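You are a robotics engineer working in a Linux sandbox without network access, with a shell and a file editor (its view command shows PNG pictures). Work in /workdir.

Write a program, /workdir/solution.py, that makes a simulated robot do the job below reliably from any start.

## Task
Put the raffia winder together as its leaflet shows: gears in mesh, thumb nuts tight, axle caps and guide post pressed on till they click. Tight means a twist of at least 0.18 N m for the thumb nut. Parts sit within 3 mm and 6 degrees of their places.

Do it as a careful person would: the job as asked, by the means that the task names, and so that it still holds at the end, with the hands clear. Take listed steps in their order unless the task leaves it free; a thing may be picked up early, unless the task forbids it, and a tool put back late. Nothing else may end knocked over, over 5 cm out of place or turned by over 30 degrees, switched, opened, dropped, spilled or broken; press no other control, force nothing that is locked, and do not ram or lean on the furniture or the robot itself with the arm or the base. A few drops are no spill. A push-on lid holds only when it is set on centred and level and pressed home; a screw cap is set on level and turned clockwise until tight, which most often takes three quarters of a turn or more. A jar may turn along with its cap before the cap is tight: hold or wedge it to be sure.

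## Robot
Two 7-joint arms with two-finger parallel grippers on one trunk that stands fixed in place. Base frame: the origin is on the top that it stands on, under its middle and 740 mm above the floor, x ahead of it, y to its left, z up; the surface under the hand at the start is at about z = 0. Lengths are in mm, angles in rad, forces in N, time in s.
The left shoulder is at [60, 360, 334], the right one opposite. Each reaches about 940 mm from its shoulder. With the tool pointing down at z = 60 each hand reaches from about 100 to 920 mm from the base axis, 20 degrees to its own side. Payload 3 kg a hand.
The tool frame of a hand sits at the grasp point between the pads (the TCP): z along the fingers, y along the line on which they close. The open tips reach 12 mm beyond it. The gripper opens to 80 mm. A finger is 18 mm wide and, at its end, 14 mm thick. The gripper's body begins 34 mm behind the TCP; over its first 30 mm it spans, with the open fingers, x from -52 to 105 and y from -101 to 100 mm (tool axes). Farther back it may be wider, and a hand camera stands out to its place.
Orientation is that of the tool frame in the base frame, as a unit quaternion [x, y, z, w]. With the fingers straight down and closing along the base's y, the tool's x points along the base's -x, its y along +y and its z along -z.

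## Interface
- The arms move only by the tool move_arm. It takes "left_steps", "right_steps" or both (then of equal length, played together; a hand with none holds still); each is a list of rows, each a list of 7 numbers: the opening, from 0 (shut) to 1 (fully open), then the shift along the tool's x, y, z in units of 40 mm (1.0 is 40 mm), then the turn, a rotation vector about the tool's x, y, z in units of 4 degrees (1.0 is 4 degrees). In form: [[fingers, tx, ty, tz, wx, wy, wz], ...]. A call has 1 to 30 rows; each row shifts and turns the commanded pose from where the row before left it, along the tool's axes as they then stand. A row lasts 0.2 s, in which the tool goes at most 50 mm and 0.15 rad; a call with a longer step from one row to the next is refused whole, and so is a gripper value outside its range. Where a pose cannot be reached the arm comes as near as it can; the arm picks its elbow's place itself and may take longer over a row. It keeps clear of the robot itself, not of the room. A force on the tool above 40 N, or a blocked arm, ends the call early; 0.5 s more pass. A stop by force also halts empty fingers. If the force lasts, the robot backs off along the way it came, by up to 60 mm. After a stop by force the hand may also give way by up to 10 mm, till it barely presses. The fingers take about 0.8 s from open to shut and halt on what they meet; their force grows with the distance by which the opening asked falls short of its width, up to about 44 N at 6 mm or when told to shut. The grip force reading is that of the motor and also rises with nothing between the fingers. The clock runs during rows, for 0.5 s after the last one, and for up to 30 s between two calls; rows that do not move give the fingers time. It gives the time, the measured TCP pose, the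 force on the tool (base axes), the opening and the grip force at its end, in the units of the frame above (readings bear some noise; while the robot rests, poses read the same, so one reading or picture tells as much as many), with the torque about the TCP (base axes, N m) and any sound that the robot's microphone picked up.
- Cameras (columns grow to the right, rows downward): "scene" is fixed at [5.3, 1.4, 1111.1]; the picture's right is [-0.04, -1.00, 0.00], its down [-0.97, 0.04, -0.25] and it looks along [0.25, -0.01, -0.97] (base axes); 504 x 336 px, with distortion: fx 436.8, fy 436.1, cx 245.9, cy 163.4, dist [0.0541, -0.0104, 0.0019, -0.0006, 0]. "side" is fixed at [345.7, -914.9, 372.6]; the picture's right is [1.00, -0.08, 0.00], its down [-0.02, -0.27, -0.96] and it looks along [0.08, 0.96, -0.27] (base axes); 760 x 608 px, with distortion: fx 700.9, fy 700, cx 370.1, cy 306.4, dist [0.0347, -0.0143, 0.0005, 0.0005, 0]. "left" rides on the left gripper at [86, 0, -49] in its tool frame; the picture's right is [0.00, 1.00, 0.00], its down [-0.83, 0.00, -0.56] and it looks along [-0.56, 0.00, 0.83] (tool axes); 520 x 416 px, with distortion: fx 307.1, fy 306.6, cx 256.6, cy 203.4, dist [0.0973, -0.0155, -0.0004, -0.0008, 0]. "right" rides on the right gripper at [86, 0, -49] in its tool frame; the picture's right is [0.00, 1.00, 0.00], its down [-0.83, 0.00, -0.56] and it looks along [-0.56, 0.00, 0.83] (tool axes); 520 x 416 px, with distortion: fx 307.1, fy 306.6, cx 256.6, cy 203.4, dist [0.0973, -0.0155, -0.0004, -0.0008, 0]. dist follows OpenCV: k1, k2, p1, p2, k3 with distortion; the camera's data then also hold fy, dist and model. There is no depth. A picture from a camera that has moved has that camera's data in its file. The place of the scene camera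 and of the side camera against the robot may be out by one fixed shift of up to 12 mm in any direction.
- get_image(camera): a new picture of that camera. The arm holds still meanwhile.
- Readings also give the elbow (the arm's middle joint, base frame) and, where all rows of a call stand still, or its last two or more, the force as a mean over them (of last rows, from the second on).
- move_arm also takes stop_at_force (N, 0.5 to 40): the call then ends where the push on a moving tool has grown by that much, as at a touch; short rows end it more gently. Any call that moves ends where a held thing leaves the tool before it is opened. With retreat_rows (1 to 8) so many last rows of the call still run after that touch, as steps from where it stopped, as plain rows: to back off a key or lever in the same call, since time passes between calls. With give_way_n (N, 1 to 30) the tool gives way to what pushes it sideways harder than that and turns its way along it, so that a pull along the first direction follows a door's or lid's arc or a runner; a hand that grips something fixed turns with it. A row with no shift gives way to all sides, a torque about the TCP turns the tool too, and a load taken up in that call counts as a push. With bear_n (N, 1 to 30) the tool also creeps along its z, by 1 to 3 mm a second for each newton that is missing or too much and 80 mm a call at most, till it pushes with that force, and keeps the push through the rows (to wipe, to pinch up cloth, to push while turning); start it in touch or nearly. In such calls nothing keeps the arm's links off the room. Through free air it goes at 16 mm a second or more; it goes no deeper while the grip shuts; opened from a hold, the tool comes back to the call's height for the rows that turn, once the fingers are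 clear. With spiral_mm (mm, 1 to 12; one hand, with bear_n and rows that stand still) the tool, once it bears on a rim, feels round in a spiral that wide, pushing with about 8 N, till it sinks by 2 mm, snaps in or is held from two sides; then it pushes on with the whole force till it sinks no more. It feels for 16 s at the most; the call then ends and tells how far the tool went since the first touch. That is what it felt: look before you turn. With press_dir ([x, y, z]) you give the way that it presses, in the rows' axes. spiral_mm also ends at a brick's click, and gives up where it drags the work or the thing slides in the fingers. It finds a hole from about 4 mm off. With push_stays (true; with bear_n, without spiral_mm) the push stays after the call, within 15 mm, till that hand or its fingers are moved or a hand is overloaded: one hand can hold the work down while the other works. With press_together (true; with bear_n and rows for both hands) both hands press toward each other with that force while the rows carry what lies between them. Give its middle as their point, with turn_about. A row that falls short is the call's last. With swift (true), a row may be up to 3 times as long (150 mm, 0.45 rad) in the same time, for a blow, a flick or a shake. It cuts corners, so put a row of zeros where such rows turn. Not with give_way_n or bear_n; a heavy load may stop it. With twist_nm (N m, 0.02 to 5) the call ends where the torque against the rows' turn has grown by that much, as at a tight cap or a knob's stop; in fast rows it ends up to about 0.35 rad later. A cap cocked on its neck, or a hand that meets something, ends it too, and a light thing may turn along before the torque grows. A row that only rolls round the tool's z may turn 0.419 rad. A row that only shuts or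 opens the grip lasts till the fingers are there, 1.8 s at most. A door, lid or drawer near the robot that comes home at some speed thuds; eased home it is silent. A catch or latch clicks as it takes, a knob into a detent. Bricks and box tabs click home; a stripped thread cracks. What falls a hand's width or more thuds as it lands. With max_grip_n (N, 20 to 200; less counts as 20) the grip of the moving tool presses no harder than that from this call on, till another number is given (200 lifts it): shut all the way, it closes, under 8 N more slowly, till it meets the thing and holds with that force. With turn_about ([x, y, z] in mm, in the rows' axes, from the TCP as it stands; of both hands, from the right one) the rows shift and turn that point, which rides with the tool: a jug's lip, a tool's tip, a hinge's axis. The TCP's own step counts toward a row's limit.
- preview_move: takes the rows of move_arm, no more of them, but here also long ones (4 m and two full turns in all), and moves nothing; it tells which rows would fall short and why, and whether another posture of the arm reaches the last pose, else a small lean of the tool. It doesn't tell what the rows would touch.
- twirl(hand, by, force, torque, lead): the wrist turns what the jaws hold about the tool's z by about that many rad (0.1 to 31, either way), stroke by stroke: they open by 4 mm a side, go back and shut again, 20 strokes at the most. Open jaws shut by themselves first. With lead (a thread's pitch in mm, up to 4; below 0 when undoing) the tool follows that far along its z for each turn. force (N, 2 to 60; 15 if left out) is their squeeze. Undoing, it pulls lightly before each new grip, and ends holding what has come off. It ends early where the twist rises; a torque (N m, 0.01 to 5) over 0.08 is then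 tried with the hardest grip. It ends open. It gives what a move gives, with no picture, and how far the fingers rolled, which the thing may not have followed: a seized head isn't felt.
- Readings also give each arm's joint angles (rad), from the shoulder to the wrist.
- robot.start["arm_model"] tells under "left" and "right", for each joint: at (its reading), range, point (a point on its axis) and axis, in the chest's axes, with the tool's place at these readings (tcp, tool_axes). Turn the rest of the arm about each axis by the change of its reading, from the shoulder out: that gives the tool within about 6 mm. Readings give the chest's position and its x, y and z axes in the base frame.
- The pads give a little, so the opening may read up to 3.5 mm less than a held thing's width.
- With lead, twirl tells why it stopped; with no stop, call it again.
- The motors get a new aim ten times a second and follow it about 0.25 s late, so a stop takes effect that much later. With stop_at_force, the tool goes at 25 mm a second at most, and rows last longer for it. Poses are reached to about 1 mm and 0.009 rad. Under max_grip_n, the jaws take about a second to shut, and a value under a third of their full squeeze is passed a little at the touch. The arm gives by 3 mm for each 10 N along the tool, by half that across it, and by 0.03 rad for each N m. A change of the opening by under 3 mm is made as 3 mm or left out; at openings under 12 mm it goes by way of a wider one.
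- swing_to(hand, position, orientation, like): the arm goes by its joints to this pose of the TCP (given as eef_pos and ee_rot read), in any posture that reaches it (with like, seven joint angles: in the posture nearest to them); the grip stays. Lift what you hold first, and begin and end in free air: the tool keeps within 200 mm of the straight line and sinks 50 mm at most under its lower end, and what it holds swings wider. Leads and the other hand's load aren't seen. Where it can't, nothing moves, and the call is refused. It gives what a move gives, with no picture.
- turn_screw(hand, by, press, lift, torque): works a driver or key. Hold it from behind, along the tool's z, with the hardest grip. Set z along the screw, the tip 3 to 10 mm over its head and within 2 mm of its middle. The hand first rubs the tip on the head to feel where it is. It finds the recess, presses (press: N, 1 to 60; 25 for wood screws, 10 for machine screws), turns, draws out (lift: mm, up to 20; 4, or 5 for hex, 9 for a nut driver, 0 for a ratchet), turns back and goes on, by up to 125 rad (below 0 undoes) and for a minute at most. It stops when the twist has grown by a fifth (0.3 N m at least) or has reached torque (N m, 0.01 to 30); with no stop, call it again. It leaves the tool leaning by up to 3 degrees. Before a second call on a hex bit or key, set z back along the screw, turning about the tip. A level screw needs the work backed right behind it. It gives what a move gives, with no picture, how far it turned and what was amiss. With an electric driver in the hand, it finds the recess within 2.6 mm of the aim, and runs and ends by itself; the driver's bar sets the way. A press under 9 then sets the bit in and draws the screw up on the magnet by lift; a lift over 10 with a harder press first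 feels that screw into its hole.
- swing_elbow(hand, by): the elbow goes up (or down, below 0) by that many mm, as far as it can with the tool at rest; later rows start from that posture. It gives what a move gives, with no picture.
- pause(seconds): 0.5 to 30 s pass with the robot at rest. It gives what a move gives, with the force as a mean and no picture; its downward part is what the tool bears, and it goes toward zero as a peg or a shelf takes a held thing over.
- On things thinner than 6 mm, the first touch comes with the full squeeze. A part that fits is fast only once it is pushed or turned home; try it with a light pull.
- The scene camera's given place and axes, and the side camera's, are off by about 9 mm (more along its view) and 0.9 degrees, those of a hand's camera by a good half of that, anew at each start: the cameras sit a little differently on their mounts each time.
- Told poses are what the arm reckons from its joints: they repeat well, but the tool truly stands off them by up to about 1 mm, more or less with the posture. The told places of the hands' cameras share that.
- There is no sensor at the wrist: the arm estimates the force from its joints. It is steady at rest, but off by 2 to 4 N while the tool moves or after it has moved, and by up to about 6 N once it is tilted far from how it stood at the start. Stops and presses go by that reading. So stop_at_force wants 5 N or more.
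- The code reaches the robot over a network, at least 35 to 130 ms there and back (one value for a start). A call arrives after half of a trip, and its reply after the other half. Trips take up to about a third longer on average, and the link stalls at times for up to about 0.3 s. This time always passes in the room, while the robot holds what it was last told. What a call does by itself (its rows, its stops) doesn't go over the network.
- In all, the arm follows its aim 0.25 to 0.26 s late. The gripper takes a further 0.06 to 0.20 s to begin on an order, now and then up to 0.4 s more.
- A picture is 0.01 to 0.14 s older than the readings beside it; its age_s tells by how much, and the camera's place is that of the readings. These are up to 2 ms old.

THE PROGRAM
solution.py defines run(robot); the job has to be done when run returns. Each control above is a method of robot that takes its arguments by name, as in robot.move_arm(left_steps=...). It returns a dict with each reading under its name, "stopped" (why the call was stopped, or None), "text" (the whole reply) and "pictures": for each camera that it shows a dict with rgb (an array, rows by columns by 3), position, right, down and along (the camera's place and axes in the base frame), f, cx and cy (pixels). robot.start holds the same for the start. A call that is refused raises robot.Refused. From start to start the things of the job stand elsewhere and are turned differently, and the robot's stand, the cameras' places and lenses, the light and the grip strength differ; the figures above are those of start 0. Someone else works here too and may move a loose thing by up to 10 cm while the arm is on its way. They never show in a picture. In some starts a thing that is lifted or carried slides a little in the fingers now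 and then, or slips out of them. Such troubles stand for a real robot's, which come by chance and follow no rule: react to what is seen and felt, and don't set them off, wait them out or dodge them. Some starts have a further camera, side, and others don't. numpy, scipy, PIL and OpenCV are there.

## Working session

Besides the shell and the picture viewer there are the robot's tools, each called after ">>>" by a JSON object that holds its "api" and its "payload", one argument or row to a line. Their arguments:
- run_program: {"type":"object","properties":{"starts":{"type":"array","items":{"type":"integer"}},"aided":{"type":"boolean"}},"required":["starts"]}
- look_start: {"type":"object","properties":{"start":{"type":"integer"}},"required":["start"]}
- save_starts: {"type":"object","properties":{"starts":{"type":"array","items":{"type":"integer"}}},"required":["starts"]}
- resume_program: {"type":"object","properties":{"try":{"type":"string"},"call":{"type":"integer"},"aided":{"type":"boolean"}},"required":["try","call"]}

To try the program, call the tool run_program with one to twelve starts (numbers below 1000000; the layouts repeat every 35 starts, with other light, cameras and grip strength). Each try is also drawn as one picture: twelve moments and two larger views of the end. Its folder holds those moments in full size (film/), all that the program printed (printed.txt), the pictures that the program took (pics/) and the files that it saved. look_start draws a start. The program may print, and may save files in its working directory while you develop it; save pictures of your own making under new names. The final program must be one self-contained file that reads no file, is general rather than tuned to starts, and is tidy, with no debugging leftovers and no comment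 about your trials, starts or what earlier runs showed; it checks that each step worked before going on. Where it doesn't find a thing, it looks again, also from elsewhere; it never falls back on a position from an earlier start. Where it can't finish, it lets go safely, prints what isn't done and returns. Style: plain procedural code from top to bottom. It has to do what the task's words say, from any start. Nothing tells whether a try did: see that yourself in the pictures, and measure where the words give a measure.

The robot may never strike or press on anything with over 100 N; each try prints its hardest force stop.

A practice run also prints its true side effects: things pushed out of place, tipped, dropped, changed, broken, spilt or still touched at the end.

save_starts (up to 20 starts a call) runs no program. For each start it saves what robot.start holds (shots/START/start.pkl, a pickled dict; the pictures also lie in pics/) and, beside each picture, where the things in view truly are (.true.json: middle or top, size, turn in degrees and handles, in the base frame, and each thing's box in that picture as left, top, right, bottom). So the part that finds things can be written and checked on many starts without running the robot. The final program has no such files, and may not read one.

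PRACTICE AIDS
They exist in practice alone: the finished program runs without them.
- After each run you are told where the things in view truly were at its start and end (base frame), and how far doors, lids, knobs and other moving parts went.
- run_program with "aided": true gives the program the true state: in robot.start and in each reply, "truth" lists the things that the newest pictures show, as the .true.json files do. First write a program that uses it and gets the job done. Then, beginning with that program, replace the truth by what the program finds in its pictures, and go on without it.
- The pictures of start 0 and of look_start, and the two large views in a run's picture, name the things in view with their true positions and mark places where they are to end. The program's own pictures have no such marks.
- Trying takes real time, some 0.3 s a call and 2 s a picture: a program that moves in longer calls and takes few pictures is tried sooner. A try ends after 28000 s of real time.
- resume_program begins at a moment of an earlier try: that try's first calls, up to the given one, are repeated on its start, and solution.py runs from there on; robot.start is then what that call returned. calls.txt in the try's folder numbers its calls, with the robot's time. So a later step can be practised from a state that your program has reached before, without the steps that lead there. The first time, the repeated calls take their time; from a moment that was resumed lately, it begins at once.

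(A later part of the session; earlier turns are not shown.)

```bash
cd /workdir && cat src/d_motion.py src/e_map.py
```

```text
# ------------------------------------------------------------------------------- room for the arm

def other_hand(hand):
    return HANDS[1 - HANDS.index(hand)]


def tool_axes(yaw, tilt=0, roll=0):
    """The fingers point down; a positive tilt lifts the camera, and a roll lifts one finger."""
    return turn(z=yaw) @ turn(x=roll) @ turn(y=tilt) * [-1, 1, -1]


def to_polar(hand, tool):
    """Bearing and distance from the shoulder, height, and the tool's yaw from that bearing, tilt and roll."""
    out = tool[0] - SHOULDER[hand]
    bearing = heading_of(out)
    yaw, roll, tilt = Rotation.from_matrix(tool[1] * [-1, 1, -1]).as_euler('ZXY', degrees=True)
    middle = WRIST_MIDDLE * SIDE[hand]
    return np.array([bearing, np.hypot(*out[:2]), tool[0][2], wrap(yaw - bearing - middle) + middle, tilt, roll])


def from_polar(hand, polar):
    bearing, distance, height, yaw, tilt, roll = polar
    return SHOULDER[hand] * [1, 1, 0] + turn(z=bearing) @ [distance, 0, height], tool_axes(bearing + yaw, tilt, roll)


def forearm(hand, tool):
    """Points from the wrist to the raised elbow, and the wrist's distance from the shoulder."""
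    flange = placed(tool, [0, 0, -207])
    wrist = flange + 88 * tool[1] @ unit(local((flange, tool[1]), SHOULDER[hand]) * [1, 1, 0])
    span, along = np.linalg.norm(wrist - SHOULDER[hand]), unit(wrist - SHOULDER[hand])
    foot = (327 ** 2 - 393 ** 2 + span ** 2) / (2 * span)
    elbow = SHOULDER[hand] + foot * along + np.sqrt(max(327 ** 2 - foot ** 2, 0)) * unit(UP - along * along[2])
    return np.vstack([flange, wrist + np.outer([0, 0.2, 0.4, 0.7, 1], elbow - wrist)]), span


def exertion(hand, tool):
    """How much a pose takes of the arm's reach outward and inward, and of the forearm's turn; 1 is all."""
    points, span = forearm(hand, tool)
    arm = turn(z=heading_of(points[1] - SHOULDER[hand]))
    (out, _, up), (ahead, aside, down) = (points[1] - points[-1]) @ arm, tool[1][:, 2] @ arm
    bend = np.arctan2(-down, ahead) - np.arctan2(-up, out) - 0.1
    return np.array([span / SPANS[1], SPANS[0] / span, np.arctan2(abs(aside), np.sin(min(bend, 1.5))) / 1.15])


def strain(hand, tool):
    """How awkward a pose is for the arm; infinite where it is out of reach."""
    yaw = to_polar(hand, tool)[3]
    hand_line = placed(tool, [[0, 0, 0], [0, 0, -207]])
    crowding = 235 / np.linalg.norm((hand_line - SHOULDER[other_hand(hand)])[:, :2], axis=1).min()
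    hunch = 224 / np.linalg.norm((placed(tool, [0, 0, -125]) - SHOULDER[hand])[:2])
    limits = np.array([abs(yaw - WRIST_MIDDLE * SIDE[hand]) / WRIST_RANGE, crowding, hunch, *exertion(hand, tool)])
    return (yaw / 250) ** 2 + limits ** [8, 8, 40, 8, 16, 2] @ [1, 1, 4, 2, 3, 2] if limits.max() < 1 else np.inf


@functools.cache
def surface(kind):
    """Points spread over a thing, in its own frame."""
    if kind == 'wall':
        return mesh([0], range(-1000, 1001, 40), range(20, 701, 40))
    if kind == 'leaflet':
        front = np.outer(np.linspace(0, 306, 30), LEAFLET_SLOPE)
        profile = np.vstack([front, line(front[-1], [215, 0, 0], 10)[0]])
        return (profile[:, None] + mesh([0], np.linspace(-209, 209, 31), [2])).reshape(-1, 3)
    points = []
    for x, y, bottom, top, radius in solids(kind):
        step = max(8, radius / 2.5)
        points += [ring(x, y, z, radius, int(8 + radius / 2))[0] for z in np.arange(top, bottom, -1.5 * step)]
        points += [ring(x, y, top, r, int(4 + r / 2))[0] for r in np.arange(radius - step, 0, -step)]
    points += [ring(*mark, 8)[0] for mark in SHAPES[kind].get('rings', [])]
    points += [[[0, y, top]] for y, (_, top) in PINS.items() if kind == 'base']
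    for _, top, half_x, half_y in SHAPES[kind].get('blocks', []):
        points.append(mesh(*[np.linspace(-half, half, int(2 + half / 5)) for half in (half_x, half_y)], [top]))
    return np.vstack(points)


def cloud_of(things):
    """The points of all the things, and the number of the thing that each belongs to."""
    clouds = [placed(thing['pose'], surface(thing['kind'])) for thing in things]
    return np.vstack(clouds), np.repeat(np.arange(len(clouds)), [len(cloud) for cloud in clouds])


def box_gaps(points, boxes):
    """How far each point lies from the nearest of the boxes."""
    x, y, z = points.T[..., None]
    beyond = np.array([np.maximum(boxes[:, 0] - x, x - boxes[:, 1]), np.maximum(boxes[:, 2] - y, y - boxes[:, 3]),
                       np.maximum(z - boxes[:, 4], -200 - z)])
    return np.sqrt((np.maximum(beyond, 0) ** 2).sum(0).min(1))


def hand_boxes(opening):
    """The room that the hand takes up at an opening, or while it goes from one opening to another."""
    fingers = FINGER_BOXES + np.array([0, 0, np.min(opening), np.max(opening), 0]) / 2
    return np.vstack([BODY_BOXES, fingers, fingers[:, [0, 1, 3, 2, 4]] * [1, 1, -1, -1, 1]])


def lowest_corner(tool, boxes):
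    return placed(tool, np.stack([boxes[:, [i, j, 4]] for i in (0, 1) for j in (2, 3)]))[..., 2].min()


def gaps(hand, tool, opening, cloud, below=1, load=None):
    """How far the arm and its load stay from each thing, and last from the table.

    Whatever lies more than `below` under the fingertips and the load doesn't count.
    """
    (points, owners), boxes = cloud, hand_boxes(opening)
    carried = load and compose(tool, load['grip'])
    bottom = bottom_of(load['kind'], carried) if load else np.inf
    lowest = min(lowest_corner(tool, boxes), bottom)
    near = (points[:, 2] > lowest - below) & (np.abs(points - placed(tool, [0, 0, -90])).max(1) < 190)
    found = box_gaps(local(tool, points[near]), boxes)
    if load:
        under = np.maximum(bottom - points[near, 2], 0)
        found = np.minimum(found, np.hypot(beside(load['kind'], carried, points[near]), under))
    result = np.full(owners[-1] + 2, 99.0)
    np.minimum.at(result, owners[near], found)
    high = (points[:, 2] > 110) & (np.abs(points[:, :2] - SHOULDER[hand][:2]).max(1) > 80)
    np.minimum.at(result, owners[high], (cdist(points[high], forearm(hand, tool)[0]) - FOREARM_RADII).min(1))
    result[-1] = lowest_corner(tool, BODY_BOXES)
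    return result


def pose_cost(hand, tool, opening, cloud):
    """How awkward and how cramped a pose is; infinite where it won't do."""
    cost = strain(hand, tool)
    if cost == np.inf:
        return cost
    room = gaps(hand, tool, opening, cloud)
    return cost + (30 / room ** 2).sum() if room.min() > 0.5 else np.inf


def leg_between(hand, first, last):
    """Closely spaced poses on an arc round the shoulder."""
    bearing, outward, rise, yaw, tilt, roll = last - first
    length = np.linalg.norm([np.radians(bearing) * max(first[1], last[1]), outward, rise])
    count = int(np.ceil(max(length / 23, np.linalg.norm([bearing + yaw, tilt, roll]) / 4) - 0.02))
    return [from_polar(hand, first + (last - first) * (i + 1) / count) for i in range(count)]


def route(hand, start, goal, lean, height, near):
    """The legs of a way up to a height, across, perhaps nearer to the shoulder, and down.

    The way up and down leans with the tool and toward the shoulder by the two shares of lean.
    On the nearest way across, which passes the mast, the tool hangs straight.
    """
    ends = []
    for end in (start, goal):
        way = (1 - lean[0]) * UP - lean[0] * end[1][:, 2] + lean[1] * unit((SHOULDER[hand] - end[0]) * [1, 1, 0])
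        ends.append(to_polar(hand, shifted(end, way * (height - end[0][2]) / way[2])))
    detour = [np.array([end[0], near, height, *end[3:] * (near > 300)]) for end in ends if near]
    corners = [to_polar(hand, start), ends[0], *detour, ends[1], to_polar(hand, goal)]
    return [leg_between(hand, a, b) for a, b in zip(corners, corners[1:])]


def routes(hand, start, goal, opening, cloud, load):
    """Clear ways from one pose to another: the lowest one for each lean, with ever less room round them."""
    hanging = start[0][2] - bottom_of(load['kind'], compose(start, load['grip'])) if load else 0
    floor = 65 + max(TIPS + 5, hanging)
    heights = sorted({max(height, floor, start[0][2], goal[0][2]) for height in (0, 130, 170, 210, 260, 320, 400)})
    for margin, lean in itertools.product((15, 4, 2), ((0, 0), (0.7, 0), (0, 0.5), (0, -0.5))):
        for height, near in itertools.product(heights, (None, 430, 340, 280, 260)):
            legs = route(hand, start, goal, lean, height, near)
            checks = [(pose, margin if 0 < i < len(legs) - 1 else 2) for i, leg in enumerate(legs) for pose in leg]
            if all((exertion(hand, pose) < [1.01, 1.03, 1.1]).all() for pose, _ in checks) and all(
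                    gaps(hand, pose, opening, cloud, room, load).min() > room for pose, room in checks):
                yield [pose for leg in legs for pose in leg[::-2][::-1] + leg[-1:]] + [goal]
                break


# ----------------------------------------------------------------------------------------- moving

def call(control, **arguments):
    """Calls one of the robot's controls and keeps the readings."""
    reply = getattr(state['robot'], control)(**arguments)
    state['reading'] = {**state['reading'], **reply}
    state['clicked'] |= any(sound in str(reply.get('heard')) for sound in ('snap', 'click'))
    return reply


def tool_pose(hand):
    reading = state['reading']
    return np.array(reading[hand + '_eef_pos'], float), Rotation.from_quat(reading[hand + '_ee_rot']).as_matrix()


def grip_width(hand):
    return state['reading'][hand + '_grip_width']


def all_things(*without):
    return [thing for thing in state['fixed'] + state['fitted'] + state['loose']
            if not any(thing is other for other in without)]


def rows_along(hand, poses, step):
    """The rows that lead from the tool's pose through the poses, at most `step` long each."""
    rows, start = [], tool_pose(hand)
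    for end in poses:
        shift, spin = end[0] - start[0], turn_vector(start[1].T @ end[1])
        count = int(max(np.linalg.norm(shift), np.linalg.norm(spin) / 0.175) / step) + 1
        for i in range(count):
            axes = start[1] @ turn(*spin * i / count)
            rows.append([state['opening'][hand] / 80, *(shift @ axes / count / 40), *(spin / count / 4)])
        start = end
    return np.array(rows).tolist()


def move(hand, poses, step=48, rest=0, **options):
    """Moves the tool through the poses and rests for some rows; gives the last reply."""
    rows = rows_along(hand, poses, step) + [[state['opening'][hand] / 80, 0, 0, 0, 0, 0, 0]] * rest
    for first in range(0, len(rows), 30):
        reply = call('move_arm', **{hand + '_steps': rows[first:first + 30]}, **options)
        if reply['stopped']:
            break
    load = state['load'][hand]
    if load and (grip_width(hand) < load['width'] / 2 or 'left the tool' in str(reply['stopped'])):
        state['load'][hand] = None
        note_fall(load['kind'], tool_pose(hand)[0])
        print(f'The {load["kind"]} has slipped from the fingers.')
        raise Slip(f'the {load["kind"]} has fallen')
    return reply


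def note_fall(kind, place):
    """Notes that a part lies near a place in an unknown attitude, and is to be looked for next."""
    state['last seen'][kind] = place * [1, 1, 0]
    state['fallen'].add(kind)
    state['to find'].add(kind)


def set_opening(hand, opening, **options):
    state['opening'][hand] = opening
    move(hand, [], rest=1, **options)


def follow(hand, poses):
    """Moves along a way; tells whether nothing stopped the arm. The elbow lags in a wide swing and is raised anew."""
    swing = to_polar(hand, poses[-1])[0] - to_polar(hand, tool_pose(hand))[0]
    piece = 6 if abs(swing) > 55 else len(poses)
    for first in range(0, len(poses), piece):
        stopped = move(hand, poses[first:first + piece], rest=1)['stopped']
        if np.linalg.norm(forearm(hand, tool_pose(hand))[0][-1] - state['reading'][hand + '_elbow']) > 80:
            call('swing_elbow', hand=hand, by=300)
        if stopped:
            return False
    return True


def travel(hand, goal, opening=None):
    """Takes the tool to a pose in free air by a clear way, or after a touch by a higher one; tells if it got there."""
    openings = grip_width(hand), grip_width(hand) if opening is None else opening
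    ways = routes(hand, tool_pose(hand), goal, openings, cloud_of(all_things()), state['load'][hand])
    for poses in itertools.islice(ways, 6):
        outline_rows = rows_along(hand, poses[::-1 - len(poses) // 26][::-1], 1000)
        if 'every row is in reach' in call('preview_move', **{hand + '_steps': outline_rows})['text']:
            state['opening'][hand] = state['opening'][hand] if opening is None else opening
            state['parked'][hand] = False
            if not follow(hand, poses):
                state['touches'] += 1
                if state['touches'] > 2:
                    raise Trouble(f'the {hand} arm keeps being stopped on its way')
                move(hand, [shifted(tool_pose(hand), 60 * UP)], step=5, stop_at_force=15)
                return travel(hand, goal, opening)
            return np.linalg.norm(tool_pose(hand)[0] - goal[0]) < 5
    return False


def settle(hand, goal):
    """Takes out what is left between the tool's pose and the goal."""
    for _ in range(2):
        position, axes = tool_pose(hand)
        if np.linalg.norm((goal[0] - position)[:2]) > 0.8 or np.linalg.norm(turn_vector(axes.T @ goal[1])) > 0.4:
            move(hand, [goal], step=15, rest=1)


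def park(hand, busy=None):
    """Takes an arm well clear of the work and of the place where the other one is to be busy."""
    def clear(tool):
        return busy is None or np.linalg.norm((tool[0] - busy)[:2]) > 270

    if state['parked'][hand] and clear(tool_pose(hand)):
        return
    goals = [from_polar(hand, [SIDE[hand] * bearing, distance, height, 0, 0, 0])
             for bearing in (55, 35, 15, -5, -25, -135) for distance, height in ((400, 330), (340, 420), (270, 330))]
    for goal in sorted(goals, key=clear, reverse=True):
        if gaps(hand, goal, 80, cloud_of(all_things())).min() > 45 and travel(hand, goal):
            state['parked'][hand] = True
            return
    raise Trouble(f'the {hand} arm finds no way out')


def look(hand):
    """A new view from a hand's camera."""
    view = make_view(call('get_image', camera=hand)['pictures'][hand], opening=grip_width(hand))
    view.update(hand=hand, tool=compose(view['told'], inverse(state['mount'][hand])))
    return corrected(view, state['fix'][hand])


def viewpoint(target, distance, yaw, tilt=0):
    """The tool pose from which the hand's camera has the target in the middle of its picture."""
    axes = tool_axes(yaw, tilt)
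    return target - axes @ (CAMERA_PLACE + distance * CAMERA_LOOK), axes


def look_from(hand, poses):
    """A view from the first of the poses that the hand gets to, or None."""
    cloud = cloud_of(all_things())
    for pose in poses:
        if strain(hand, pose) < np.inf and gaps(hand, pose, 80, cloud, 15).min() > 15:
            park(other_hand(hand), pose[0])
            if travel(hand, pose):
                if state['opening'][hand] < 80:
                    set_opening(hand, 80)
                return look(hand)
    return None


# ------------------------------------------------------------------------ keeping track of things

def loose(kind):
    """The loose parts of a kind that are known, the surest first and no more than there can be."""
    fitted = sum(part['kind'] == kind for part in state['fitted'])
    parts = sorted((part for part in state['loose'] if part['kind'] == kind), key=lambda part: -part['score'])
    return parts[:LOOSE.get(kind, 1) - fitted]


def missing(kind):
    held = [load for load in state['load'].values() if load]
    return LOOSE.get(kind, 1) - len(loose(kind)) - sum(part['kind'] == kind for part in state['fitted'] + held)


def forget(part):
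    for name in ('loose', 'fitted'):
        state[name] = [other for other in state[name] if other is not part]
    state['last seen'][part['kind']] = part['pose'][0] * [1, 1, 0]


def dismiss(part):
    """Takes a doubtful part that cannot be gripped for something else; tells whether it was doubtful."""
    doubtful = part['kind'] in LOOSE and part['score'] < SURE + 0.1
    if doubtful:
        forget(part)
        state['fixed'].append(part)
    return doubtful


def on_free_table(place, margin=0):
    """Whether a place lies so far inside the kit's part of the table, and clear of the base, guard and holders."""
    slabs = [thing for thing in all_things() if thing['kind'] in SLABS]
    return (np.abs(local(state['kit']['right'], place)[:2]) + margin < TABLE).all() and all(
        beside(thing['kind'], thing['pose'], place) > 2 for thing in slabs)


def can_lie(kind, pose):
    return bottom_of(kind, pose) > 3 or on_free_table(middle_of(kind, pose))


def take_in(view):
    """Brings the list of loose parts up to date with a view."""
    eye = view['camera'][0]
    for part in [part for part in state['loose'] if part['kind'] in LOOSE]:
        others = all_things(part)
        if edges_in(view, part['kind'], part['pose'], others)[2] > 0.8:
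            pose, score = examine(view, part['kind'], part['pose'], others)
            nearer = np.linalg.norm(eye - pose[0]) < max(230, np.linalg.norm(part['eye'] - pose[0]))
            still_there = part['score'] > SURE and np.linalg.norm(pose[0] - part['pose'][0]) < 2
            if nearer and score * (still_there or can_lie(part['kind'], pose)) < DOUBTFUL - 0.15 * still_there:
                forget(part)
            elif nearer or score > part['score']:
                part.update(pose=pose, score=max(score, part['score'] * still_there), eye=eye)
    parts = [part for part in state['loose'] if part['kind'] in LOOSE]
    for thing in sightings(view, [kind for kind in LOOSE if loose(kind) or missing(kind)], all_things(*parts)):
        if can_lie(thing['kind'], thing['pose']) and not any(
                part['kind'] == thing['kind'] and explained(thing, part) for part in parts):
            parts.append(thing)
    state['loose'] = [part for part in state['loose'] if part['kind'] not in LOOSE] + without_rivals(parts)
    state['loose'] = [part for part in state['loose']
                      if part['score'] > SURE + 0.1 or any(part is other for other in loose(part['kind']))]


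def view_of(target, distance, side=0, tilts=(28, 42, 12, 55)):
    """A view of a place on the table, by whichever hand gets there, if possible turned to a side by that angle."""
    for hand in sorted(HANDS, key=lambda hand: np.linalg.norm(target - SHOULDER[hand])):
        bearing = to_polar(hand, upright(target))[0]
        yaws = sorted((0, -40, 40, -80, 80), key=lambda yaw: abs(yaw - side))
        view = look_from(hand, [viewpoint(target, distance, bearing + yaw, tilt) for yaw in yaws for tilt in tilts])
        if view:
            return view
    return None


def search_long(kind):
    """Looks from three sides at once for the guard or the post, round where it was last seen."""
    best, find = (None, DOUBTFUL), find_post if kind == 'post' else find_guard
    for place in state['last seen'][kind] + mesh([0, -130], [0, -150, 150], [0]) @ state['kit']['right'][1].T:
        views = [view_of(place, 300)] + [view_of(place, 260, side, (0, 12, 28)) for side in (-80, 80)]
        views = [view for view in views if view]
        if len(views) > 1:
            best = max(best, find(views, place, all_things()), key=lambda found: found[1])
        if best[1] > SURE - 0.05:
            break
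    if best[0]:
        state['loose'].append(dict(kind=kind, pose=best[0], score=1))


def search_for(kinds):
    """Looks closely at doubtful parts, round where missing ones were last seen, and then all over the table."""
    def doubtful():
        return [part for kind in kinds for part in loose(kind) if part['score'] < SURE]

    if kinds[0] in HOMES:
        search_long(kinds[0])
        return
    last = [state['last seen'][kind] for kind in kinds if kind in state['last seen']]
    grid = np.vstack([mesh([-260, -30], [-420, -210, 0, 210, 420], [0]), mesh([190], [-400, 400], [0])])
    grid = sorted(placed(state['kit']['right'], grid), key=lambda at: np.linalg.norm(at - last[0]) if last else at[1])
    looks = [(place, 240, side) for place in last for side in (0, -70, 70)]
    looks += [(place, distance, side) for distance, side in ((300, 0), (240, 70), (240, -70)) for place in grid]
    while True:
        part = next((part for part in doubtful() if part.get('looks', 0) < 2), None)
        if part:
            view = view_of(part['pose'][0], 190, 70 * part.get('looks', 0))
            part['looks'] = part.get('looks', 0) + 1
        elif looks and (doubtful() or any(missing(kind) for kind in kinds)):
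            view = view_of(*looks.pop(0))
        else:
            return
        if view:
            take_in(view)


def set_kit(kit, leaflet):
    state['kit'] = dict.fromkeys(HANDS, kit)
    state['fixed'] = fixtures(kit, leaflet)
    state['loose'] = [dict(kind=kind, pose=compose(kit, upright(place)), score=1) for kind, place in HOMES.items()]


def survey():
    """Finds the base and the leaflet, calibrates the hand cameras and lists the loose parts."""
    kit, _ = find_base([make_view(state['robot'].start['pictures']['scene'])], [380, 0], 400, range(-88, 90, 4))
    set_kit(kit, compose(kit, upright([150, 0, 0])))
    for hand in HANDS:
        if local(kit, tool_pose(hand)[0])[0] > WALL[0] - 110:
            move(hand, [shifted(tool_pose(hand), -80 * kit[1][:, 0])])
    views = [view for view in (view_of(place, 390) for place in placed(kit, ROUND_THE_BASE)) if view]
    kit, match = find_base(views, kit[0], 60, yaw_of(kit[1]) + np.arange(-6, 7))
    if match < 0.4:
        raise Trouble('the base is not to be seen')
    set_kit(kit, find_leaflet(views, kit))
    kits = {}
    for hand in HANDS[::-1]:
        state['fix'][hand], kits[hand], close = calibrate_hand(hand, kit)
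        views += close
    views = [corrected(view, state['fix'][view['hand']]) for view in views]
    set_kit(kits['right'], find_leaflet(views, kits['right']))
    state['kit'] = kits
    for view in views:
        take_in(view)
    search_for(list(LOOSE))


def calibrate_hand(hand, kit):
    """Looks at the base from several sides; gives the camera's fix, the kit's pose and the views."""
    views = []
    for yaw, along in ((-90, 0), (-45, -40), (0, -110), (0, 110), (45, 40), (90, 0)):
        poses = [viewpoint(placed(kit, [0, y, 30]), distance, yaw_of(kit[1]) + yaw, tilt)
                 for y in (along, along + 70 * SIDE[hand], along - 70 * SIDE[hand])
                 for distance, tilt in ((235, 0), (260, 12))]
        views.append(look_from(hand, poses))
    views = [view for view in views if view]
    fix, kit, match = calibrate(views, kit) if len(views) >= 3 else (None, None, 0)
    if match < 0.4:
        raise Trouble(f'the {hand} camera does not make out the base')
    return fix, kit, views
```

```bash
cd /workdir && cat src/f_parts.py
```

```text
# ------------------------------------------------------------------------------- handling one part

def feasible(options):
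    """The options whose cost, which comes first in each, is finite, the cheapest first."""
    return sorted((option for option in options if option[0] < np.inf), key=lambda option: option[0])


def standing(part):
    return lean_of(part['kind'], part['pose']) < 10 or part['kind'] == 'guard'


def holds_of(part, lengthwise=False):
    """The widths at which a part can be gripped, and where the fingertips go.

    A fallen one is held across its body or its hub, or else by its two ends.
    """
    kind, pose = part['kind'], part['pose']
    if standing(part):
        return [(SHAPES[kind]['hold'][0], placed(pose, SHAPES[kind]['hold'][1] * UP))]
    bodies = solids(kind)[:1 + (kind in HUBS and abs(pose[1][2, 2]) < 0.4)]
    places = POST_HOLDS if kind == 'post' else [((bottom + top) / 2, radius) for _, _, bottom, top, radius in bodies]
    if lengthwise:
        places = [(height_of(kind) / 2, height_of(kind) / 2 + abs(lean_of(kind, pose) - 90) / 10)]
    holds, lowest = [], max(bottom_of(kind, pose), 0) + 1.7
    for along, half in places:
        middle = placed(pose, [0, 0, along])
        holds.append((2 * half, middle - UP * min(8, middle[2] - lowest)))
    return holds


def hold_at(part, tool):
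    holds = holds_of(part, abs(tool[1][:, 1] @ part['pose'][1][:, 2]) > 0.7)
    return min(holds, key=lambda hold: np.linalg.norm((hold[1] - placed(tool, 8 * UP))[:2]))


def load_of(part, tool):
    """A part as the fingers hold it from this pose: its grip, how far they shift it, and how wide they open."""
    position, axes = compose(inverse(tool), part['pose'])
    width, tips = hold_at(part, tool)
    shift = local(tool, tips)[1]
    return dict(kind=part['kind'], grip=(position - [0, shift, 0], axes), width=width, shift=abs(shift),
                opening=min(width + 12 + 2 * abs(shift), 80), standing=standing(part))


def guard_grips(pose):
    """Tool poses across the guard, with costs. Near the leaflet they are off its middle and rolled away."""
    pose = shifted(pose, UP * max(0, -pose[0][2]))
    lifting = mesh((5, 2.5, 0, -1), (0, 4), (0, 4, 8), range(-42, 43, 7), (90, -90))
    sliding = mesh([-0.5], (4, 8), [14], (-100, -42, -28, 28, 42, 100), (90, -90))
    for depth, roll, off, along, yaw in np.vstack([lifting, sliding]):
        sunk = depth + (22 + off / 2) * np.sin(np.radians(roll))
        tool = compose(pose, ([-off, along, TIPS - sunk], turn(y=-roll) @ tool_axes(yaw)))
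        if lowest_corner(tool, hand_boxes(min(56 + 2 * off, 80))) > 0.5:
            firmness = abs(along) / 50 if off > ONLY_SLID else (along / 40) ** 2 + (5 - depth) ** 2 / 6
            yield tool, firmness + roll / 4 + off / 8


def grips_of(part, tilts):
    """Tool poses from which a part can be gripped, with costs. A fallen one needs scope for tilting the tool."""
    kind, pose = part['kind'], part['pose']
    if kind == 'guard':
        yield from guard_grips(pose)
        return
    axis, stances = pose[1][:, 2], [(tilt, 0) for tilt in tilts] + [(0, -4), (0, 4), (tilts[-1], 4)]
    yaws = range(0, 360, 15) if abs(axis[2]) > 0.98 else heading_of(axis) + np.array([0, 180])
    holds = list(itertools.product(holds_of(part), yaws))
    if abs(axis[2]) < 0.4 and kind not in ('post', 'wheel'):
        holds += itertools.product(holds_of(part, lengthwise=True), yaws + 90)
    for ((_, tips), yaw), (tilt, off) in itertools.product(holds, stances):
        axes, middle = tool_axes(yaw, tilt), np.array([off - 5 * np.sin(np.radians(tilt)), 0, 8])
        lowest = min(axes[2] @ ([x, 0, TIPS] - middle) for x in (-9, 9))
        left = min(lean_of(kind, (tips, tool_axes(0, end) @ axes.T @ pose[1])) for end in (-28, 55))
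        cost = (tilt / 22) ** 2 if standing(part) else (left - max(lean_of(kind, pose) - 85, 0)) / 5
        yield (tips - lowest * UP - axes @ middle, axes), cost + abs(off) / 4


def backed_off(tool, distance=60):
    return shifted(tool, distance * unit(UP - tool[1][:, 2]))


def tool_at(seat, grip, lowest=0):
    """The tool's pose for a part on its seat, or above that if the tool may go no lower."""
    tool = compose(seat, inverse(grip))
    return shifted(tool, UP * max(0, lowest - tool[0][2]))


def hover(seat, grip, job):
    """The tool's pose for a part that hangs above its seat, clear of the pin."""
    return compose(shifted(seat, UP * (job['tip'] + 14 - seat[0][2])), inverse(grip))


def seat_options(hand, load, job, cloud, known):
    """The job's seats that a load reaches, with their costs, the cheapest first."""
    options, opening = [], min(load['width'] + 8, 80)
    for seat in job['seats']:
        tool = tool_at(seat, load['grip'], job['lowest'])
        key = hand, *np.round(tool[0]), *np.round(tool[1].flat, 2)
        if key not in known:
            above = hover(seat, load['grip'], job)
            target, eye = local(state['kit'][hand], placed(above, [[0, 0, 0], CAMERA_PLACE]))
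            known[key] = pose_cost(hand, tool, opening, cloud) + strain(hand, above) / 4
            known[key] += 2 * behind_shape('base', target[None], eye, 8)[0]
            known[key] += sum(pose_cost(hand, (tool[0], turn(z=swing) @ tool[1]), opening + 4, cloud) / 4
                              for swing in job.get('swing', ()))
        options.append((known[key], seat))
    return feasible(options)


def tried(means, pose):
    """Whether a hand's grip, or a push, has been tried before from about this pose."""
    return any(means == other and np.linalg.norm(pose[0] - before[0]) < 12
               and np.linalg.norm(turn_vector(before[1].T @ pose[1])) < 7 for other, before in state['no good'])


def grip_options(part, tilts, without=()):
    """The hands and tool poses that can take a part, with their costs, the cheapest first."""
    cloud, options = cloud_of(all_things(*without)), []
    for (tool, cost), hand in itertools.product(grips_of(part, tilts), HANDS):
        if not tried(hand, tool) and strain(hand, backed_off(tool)) < np.inf:
            options.append((cost + pose_cost(hand, tool, load_of(part, tool)['opening'], cloud), hand, tool))
    return feasible(options)


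def direct_plan(part, job, without=()):
    """The cost, hand and tool pose of the best grip that takes a part straight to its seat."""
    cloud, known, best = cloud_of(all_things(part, *without)), {}, (np.inf, None, None)
    tilts = job['tilts'] if standing(part) else ALL_TILTS
    for cost, hand, tool in grip_options(part, tilts, without) if standing(part) or part['kind'] == 'post' else ():
        cost += 0.4 * state['parked'][hand]
        if cost < best[0]:
            seats = seat_options(hand, load_of(part, tool), job, cloud, known)
            if seats and cost + seats[0][0] < best[0]:
                best = cost + seats[0][0], hand, tool
    return best


def look_closely(part, view, tool):
    """Measures a part anew from nearby; gives the tool pose that follows it, or None if it lies otherwise."""
    kind, before, tips = part['kind'], part['pose'], hold_at(part, tool)[1]
    take_in(view)
    if kind not in LOOSE:
        others, free = all_things(part), kind in state['fallen'] and abs(bottom_of(kind, before)) > 0.3
        pose, _ = search_pose([view], kind, before, mesh(range(-4, 5), range(-4, 5), [0]), range(-2, 3), others)
        part['pose'], match = fit_pose([view], kind, pose, np.array([2, 2, 0.2 + free, free, free, 1]), others)
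        if match < 0.2:
            forget(part)
            note_fall(kind, before[0])
    agreement = before[1][:, 2] @ part['pose'][1][:, 2]
    if all(other is not part for other in state['loose']) or (
            abs(agreement) if kind in EITHER_WAY_UP else agreement) < np.cos(np.radians(6 if standing(part) else 10)):
        return None
    if kind == 'guard':
        return compose(part['pose'], compose(inverse(before), tool))
    return shifted(tool, hold_at(part, tool)[1] - tips)


def note_miss(part, hand, tool):
    state['no good'].append((hand, tool))
    part['misses'] = part.get('misses', 0) + 1
    if part['misses'] >= 3:
        dismiss(part)


def pick_up(part, hand, planned):
    """Looks at a part from nearby, grips it and lifts it; tells whether it is in the hand.

    A part that the fingers have to shift far is only slid to where the next grip can be a firm one.
    """
    load = load_of(part, planned)
    park(other_hand(hand), planned[0])
    if not travel(hand, backed_off(planned), load['opening']):
        state['no good'].append((hand, planned))
        return False
    tool = look_closely(part, look(hand), planned)
    if not tool or np.linalg.norm(tool[0] - planned[0]) > 3 and pose_cost(
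            hand, tool, load['opening'], cloud_of(all_things())) == np.inf:
        return False
    touched = move(hand, [backed_off(tool, 40), tool], step=5, rest=1, stop_at_force=10)['stopped']
    if np.linalg.norm(tool_pose(hand)[0] - tool[0]) < (2.5 if touched else 5):
        set_opening(hand, 0, max_grip_n=20 if part['kind'] in SOFT or load['shift'] > ONLY_SLID else 200)
    if not -5 < grip_width(hand) - load['width'] < 2:
        note_miss(part, hand, tool)
    elif load['shift'] > ONLY_SLID:
        part['pose'] = shifted(part['pose'], (compose(tool, load['grip'])[0] - part['pose'][0]) * [1, 1, 0])
    else:
        forget(part)
        state['load'][hand] = load_of(part, tool_pose(hand))
    if not state['load'][hand]:
        set_opening(hand, min(load['opening'], load['width'] + 12))
        move(hand, [backed_off(tool)], step=20)
        return False
    points, where = cloud_of(all_things())[0], (part['kind'], part['pose'])
    above = points[beside(*where, points) < 3, 2].max(initial=0) - bottom_of(*where)
    move(hand, [shifted(tool, UP * (above + 15)) if above > 30 else backed_off(tool)], step=20)
    return True


def check_grip(hand, view):
    """Looks how the held part sits, and whether it has slid or swung in the fingers; gives its outline's match."""
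    load, tool = state['load'][hand], view['tool']
    kind, frame = load['kind'], turn(z=to_polar(hand, tool)[[0, 3]].sum())
    yaws = np.arange(-12, 12.1, 1.5) if 'teeth' in SHAPES[kind] else [0]
    along, spin = 3 if kind == 'guard' else 0.8, 3 * ('period' in SHAPES[kind])
    shifts = mesh(np.linspace(-along, along, 9), [0], [0]) @ frame.T
    pose, _ = search_pose([view], kind, compose(tool, load['grip']), shifts, yaws)
    kept = fit_pose([view], kind, pose, np.array([along, 0.1, 0.3, 0, 0.1, spin]), frame=frame)
    swings = [compose((np.array([0, 0, 6]), turn(y=swing)), shifted(compose(inverse(tool), pose), [0, 0, -6]))
              for swing in np.arange(-10, 10.1, 2)]
    shifts = mesh(range(-3, 4), [0], np.arange(-9, 1.1, 0.5)) @ frame.T
    slid = max((search_pose([view], kind, compose(tool, grip), shifts) for grip in swings), key=lambda found: found[1])
    slid = fit_pose([view], kind, slid[0], np.array([1, 0.1, 1, 0.5, 2, spin]), frame=frame)
    pose, match = slid if load['standing'] and slid[1] > kept[1] + 0.12 else kept
    if match > 0.25:
        load['grip'] = compose(inverse(tool), pose)
    return match


def let_go(hand):
    """Opens the fingers; gives the part as it is left."""
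    load = state['load'][hand]
    part = dict(kind=load['kind'], pose=compose(tool_pose(hand), load['grip']), score=1, eye=tool_pose(hand)[0])
    state['load'][hand] = None
    set_opening(hand, min(load['width'] + 8, 80))
    return part


def rise(hand, clear_of):
    """Lifts the fingers well above the given height."""
    tool = tool_pose(hand)
    move(hand, [shifted(tool, UP * max(45, clear_of + 30 - tool[0][2]))], step=20, rest=1)


def spot_job(load, spot, cloud):
    """The job of leaving a part on a place of the table, turned any way that leaves room round it.

    A fallen part is tilted toward upright with the tool, as far as the hand clears the table with a small drop.
    The post, which cannot stand, is laid flat.
    """
    kind, options = load['kind'], []
    for axes in [tool_axes(0, tilt) @ load['grip'][1] for tilt in END_TILTS]:
        seat = resting(kind, spot, axes)
        drop = max(0, 3.5 - lowest_corner(tool_at(seat, load['grip']), hand_boxes(0)))
        lean = abs(lean_of(kind, seat) - 90 * (kind == 'post'))
        options.append((round(lean) + 60 * (lean > STEADY[kind]) + drop ** 2 / 8, axes, drop))
    _, axes, drop = (0, np.eye(3), 0) if load['standing'] else min(options, key=lambda option: option[0])
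    seats = [shifted(resting(kind, spot, turn(z=yaw) @ axes), drop * UP) for yaw in range(0, 360, 15)]
    return dict(seats=[seat for seat in seats if beside(kind, seat, cloud[0]).min() > 20], spot=spot, lowest=0,
                tip=16 + seats[0][0][2])


def best_spots(part, hand, load, toward, cost_after):
    """The cost of leaving a part on the free place that best suits what is to come, and the best few such jobs."""
    cloud = cloud_of(all_things(part))
    spots = mesh(range(120, 561, 20), range(-500, 501, 20), [0])
    room = cdist(spots[:, :2], cloud[0][:, :2]).min(1) + 1
    cramped = (70 / room) ** 2 * (1 if load['standing'] else 4)
    detour = cdist(spots, [part['pose'][0], toward]).sum(1) / 250
    options = []
    for i in np.argsort(detour + cramped):
        if len(options) < 12 and room[i] > 40 and on_free_table(spots[i], 110) and all(
                np.linalg.norm(spots[i] - job['spot']) > 55 for _, job in options):
            job = spot_job(load, spots[i], cloud)
            for cost, seat in seat_options(hand, load, job, cloud, {})[:1]:
                left = dict(part, pose=at_rest(part['kind'], seat))
                if standing(left) or part['kind'] == 'post':
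                    cost += cost_after(left)
                else:
                    cost += 10 + min([30] + [option[0] for option in grip_options(left, ALL_TILTS, [part])])
                options.append((cost + detour[i] / 2 + cramped[i] / 2 * (not load['standing']), job))
    options.sort(key=lambda option: option[0])
    return options[0][0] if options else np.inf, [job for _, job in options[:4]]


def set_down(hand, jobs):
    """Leaves the held part on the first free place that it gets to, or else right below; tells which it was."""
    load, cloud = state['load'][hand], cloud_of(all_things())
    options = ((seat, job) for job in jobs for _, seat in seat_options(hand, load, job, cloud, {})[:2])
    seat = next((seat for seat, job in options if travel(hand, hover(seat, load['grip'], job))), None)
    if seat and load['standing']:
        check_grip(hand, look(hand))
    tool = tool_pose(hand)
    lowest = tool_at(seat, load['grip'])[0][2] - 2 if seat else TIPS
    move(hand, [shifted(tool, UP * (lowest - tool[0][2]))], step=4, stop_at_force=7)
    part = let_go(hand)
    if seat and load['standing'] and lean_of(load['kind'], part['pose']) < 15:
        state['loose'].append(dict(part, pose=upright(part['pose'][0] * [1, 1, 0], yaw_of(part['pose'][1]))))
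    else:
        note_fall(load['kind'], tool[0])
    rise(hand, part['pose'][0][2] + height_of(load['kind']))
    return bool(seat)


def aside_plan(part, toward, cost_after):
    """The cost, hand, tool pose and jobs of the best way to stand a part elsewhere on the table."""
    options, best = grip_options(part, ALL_TILTS), (np.inf, None, None, None)
    for hand in HANDS:
        for cost, _, tool in [option for option in options if option[1] == hand][:1 if standing(part) else 3]:
            if cost + 3 < best[0]:
                spot_cost, jobs = best_spots(part, hand, load_of(part, tool), toward, cost_after)
                best = min(best, (cost + spot_cost, hand, tool, jobs), key=lambda plan: plan[0])
    return best


def clear_away(part, place):
    """The plan that takes a part well away from a place."""
    return aside_plan(part, part['pose'][0], lambda left: (90 / (beside(left['kind'], left['pose'], place) + 1)) ** 4)


def next_move(kind, job):
    """The part to pick up next for a job, the hand, its pose, and the jobs of setting it down on the way, if any.

    A part that lies on the work comes first. One that no grip takes straight to its seat goes by way of the
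    table, and one that is hemmed in is freed. If none is to be seen, it may lie under the guard.
    The guard is rather pushed along its rests than taken from them by a poor plan.
    """
    parts = [part for part in loose(kind) if bottom_of(kind, part['pose']) > 8] or loose(kind)
    on_rests = any(np.linalg.norm(local(state['kit']['right'], part['pose'][0]) - GUARD_REST) < 6 for part in parts)
    plans = [(*direct_plan(part, job), None, part) for part in parts]
    plans.append((POOR_PLAN if kind == 'guard' and on_rests else np.inf, None, None, None, None))
    for part in parts:
        if min(plan[0] for plan in plans) > GOOD_PLAN:
            plan = aside_plan(part, job['seats'][0][0], lambda left: direct_plan(left, job, [part])[0])
            plans.append((*plan, part))
    for part, other in itertools.product(parts, state['loose']):
        if min(plan[0] for plan in plans) > 2 * GOOD_PLAN and other is not part and other['kind'] != 'post' and \
                beside(other['kind'], other['pose'], part['pose'][0]) < 110:
            grips = [option[0] for option in grip_options(part, ALL_TILTS, [other])]
            grips += [1.5 * GOOD_PLAN] * bool(beside(kind, part['pose'], other['pose'][0]) < 35)
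            if grips:
                cost, *plan = clear_away(other, part['pose'][0])
                plans.append((cost + min(grips) + (3 if standing(part) else 12), *plan, other))
    for guard in [guard for guard in loose('guard') if guard['pose'][0][2] > 8 and not parts]:
        state['last seen'][kind] = guard['pose'][0] * [1, 1, 0]
        plans.append((*clear_away(guard, guard['pose'][0]), guard))
    _, hand, tool, aside, part = min(plans, key=lambda plan: plan[0])
    return part if hand else None, hand, tool, aside


def blocked(part, points, shift):
    """Whether firm things are in the way of these points of a part."""
    firm = cloud_of(state['fixed'] + state['fitted'])[0]
    firm = firm[np.abs(firm[:, 2] - bottom_of(part['kind'], part['pose']) - 14) < 12]
    room = [cdist((points + share * shift)[:, :2], firm[:, :2]).min() for share in np.linspace(0, 1, 40)]
    needed = room_of(part) if part['kind'] in LOOSE else holds_of(part)[0][0] / 2
    return min(room) < min(needed - 4, room[0] - 2)


def push_lines(part):
    """The points and directions for pushing a part straight on: lengthwise for a long one, else any way."""
    kind, pose, kit = part['kind'], part['pose'], state['kit']['right']
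    middle, half = middle_of(kind, pose), half_length(kind, pose)
    if kind in LOOSE:
        rim, low = placed(pose, surface(kind)) - middle, np.append(middle[:2], bottom_of(kind, pose) + 5)
        ways = [kit[1] @ turn(z=yaw)[0] for yaw in (90, 270, 180, 135, 225, 45, 315, 0)]
        return [(low + way * (rim @ way).min(), way) for way in ways]
    own = unit(half * [1, 1, 0])
    ways = [own] + [way for way in (kit[1][:, 1], -kit[1][:, 1]) if way @ own > 0.96]
    return [(middle - sign * half, sign * way) for sign in (1, -1) for way in ways]


def pushes_of(part):
    """Where to push a part, which way and how far: off the leaflet, on to where it can be gripped, or round."""
    kind, pose, kit = part['kind'], part['pose'], state['kit']['right']
    middle, half, width = middle_of(kind, pose), half_length(kind, pose), holds_of(part)[0][0]
    own, (outward, along_base, _) = unit(half * [1, 1, 0]), kit[1].T
    too_far = local(kit, middle)[0] - GUARD_CLEAR
    for along in (0, 20, -20, 35, -35) if kind == 'guard' and abs(own @ along_base) > 0.96 and too_far > 6 else ():
        yield middle + along * own + outward * width / 2 - UP * min(4, middle[2] - 2.5), -outward, too_far
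    for distance, (point, way) in itertools.product(range(30, 271, 30), push_lines(part)):
        shift = (distance - 20) * way
        if not blocked(part, middle + np.outer([-1, 0, 1], half), shift) and grip_options(
                dict(part, pose=shifted(pose, shift)), ALL_TILTS, state['loose']):
            for aside in (0, 6, -6):
                yield point + aside * np.cross(UP, way), way, distance
    for distance, along, sign in itertools.product((30, 17), (0.9, -0.9, 0.5, -0.5), (1, -1)):
        way, point = sign * np.cross(UP, own), middle + along * half
        if np.hypot(*half[:2]) > 10 and not blocked(part, point[None], (distance - 11) * way):
            yield point - way * width / 2, way, distance
    for point, way in push_lines(part) if kind in LOOSE and not standing(part) else ():
        if not blocked(part, middle[None], 15 * way):
            yield point, way, 25


def shove(part):
    """Pushes a part out of a narrow place with the shut fingers; tells whether they got at it."""
    cloud, whole = cloud_of(all_things(part)), cloud_of(all_things())
    stances = mesh(range(0, 360, 90), (0, -7, -14, -22, 25, 45), (12, 4))
    for point, way, distance in pushes_of(part) if part['kind'] != 'post' or not standing(part) else ():
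        heading, options = heading_of(way), []
        if tried('push', upright(point, heading)):
            continue
        for hand, (yaw, tilt, gap) in itertools.product(HANDS, stances):
            axes = tool_axes(heading + yaw, tilt)
            tips = mesh((-9, 9), (-15, 15), [TIPS]) @ axes.T
            start = point - way * (gap + (tips @ way).max()) - UP * (1.2 + tips[:, 2].min()), axes
            poses = [shifted(start, along * way) for along in np.linspace(0, gap + distance, 12)]
            if pose_cost(hand, start, 0, whole) < np.inf:
                options.append((sum(pose_cost(hand, tool, 0, cloud) for tool in poses) + abs(tilt) - gap, hand, poses))
        for _, hand, poses in feasible(options)[:2]:
            park(other_hand(hand), point)
            if travel(hand, backed_off(poses[0]), 0):
                if not move(hand, poses[:1], step=5, rest=1, stop_at_force=10)['stopped']:
                    move(hand, poses[-1:], step=5, stop_at_force=12)
                state['no good'].append(('push', upright(point, heading)))
                forget(part)
                note_fall(part['kind'], part['pose'][0] + tool_pose(hand)[0] - poses[0][0])
                move(hand, [backed_off(tool_pose(hand))], step=20)
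                return True
    return False


def fetch(kind, job):
    """Gets a part into a hand, in a grip that suits its seat; gives the hand.

    A part that no grip takes, or a fallen one that grips keep missing, is pushed so that it lies otherwise.
    """
    searched, pushes, misses = False, 0, 0
    for _ in range(30):
        while state['to find']:
            searched = state['to find'] == {kind}
            search_for([state['to find'].pop()])
        if not searched and not any(part['score'] > SURE for part in loose(kind)):
            search_for([kind])
        part, hand, tool, aside = next_move(kind, job)
        searched = bool(part) and part['kind'] != kind
        if not part and not loose(kind) and kind not in state['elusive']:
            state['elusive'].add(kind)
            note_fall(kind, state['last seen'].get(kind, job['seats'][0][0]))
        elif not part:
            pushes += 1
            if not any((standing(part) or pushes > 4) and dismiss(part) or pushes < 9 and shove(part) or dismiss(part)
                       for part in loose(kind)):
                raise Trouble(f'the {kind} cannot be gripped' if loose(kind) else f'no {kind} is to be seen')
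        elif misses > 3 and not standing(part) and shove(part):
            misses = 0
        elif not pick_up(part, hand, tool):
            misses += 1
        elif not aside:
            return hand
        else:
            if not set_down(hand, aside):
                state['no good'].append((hand, tool))
            searched, misses = False, 0
    raise Trouble(f'the {kind} does not stay in the fingers')
```

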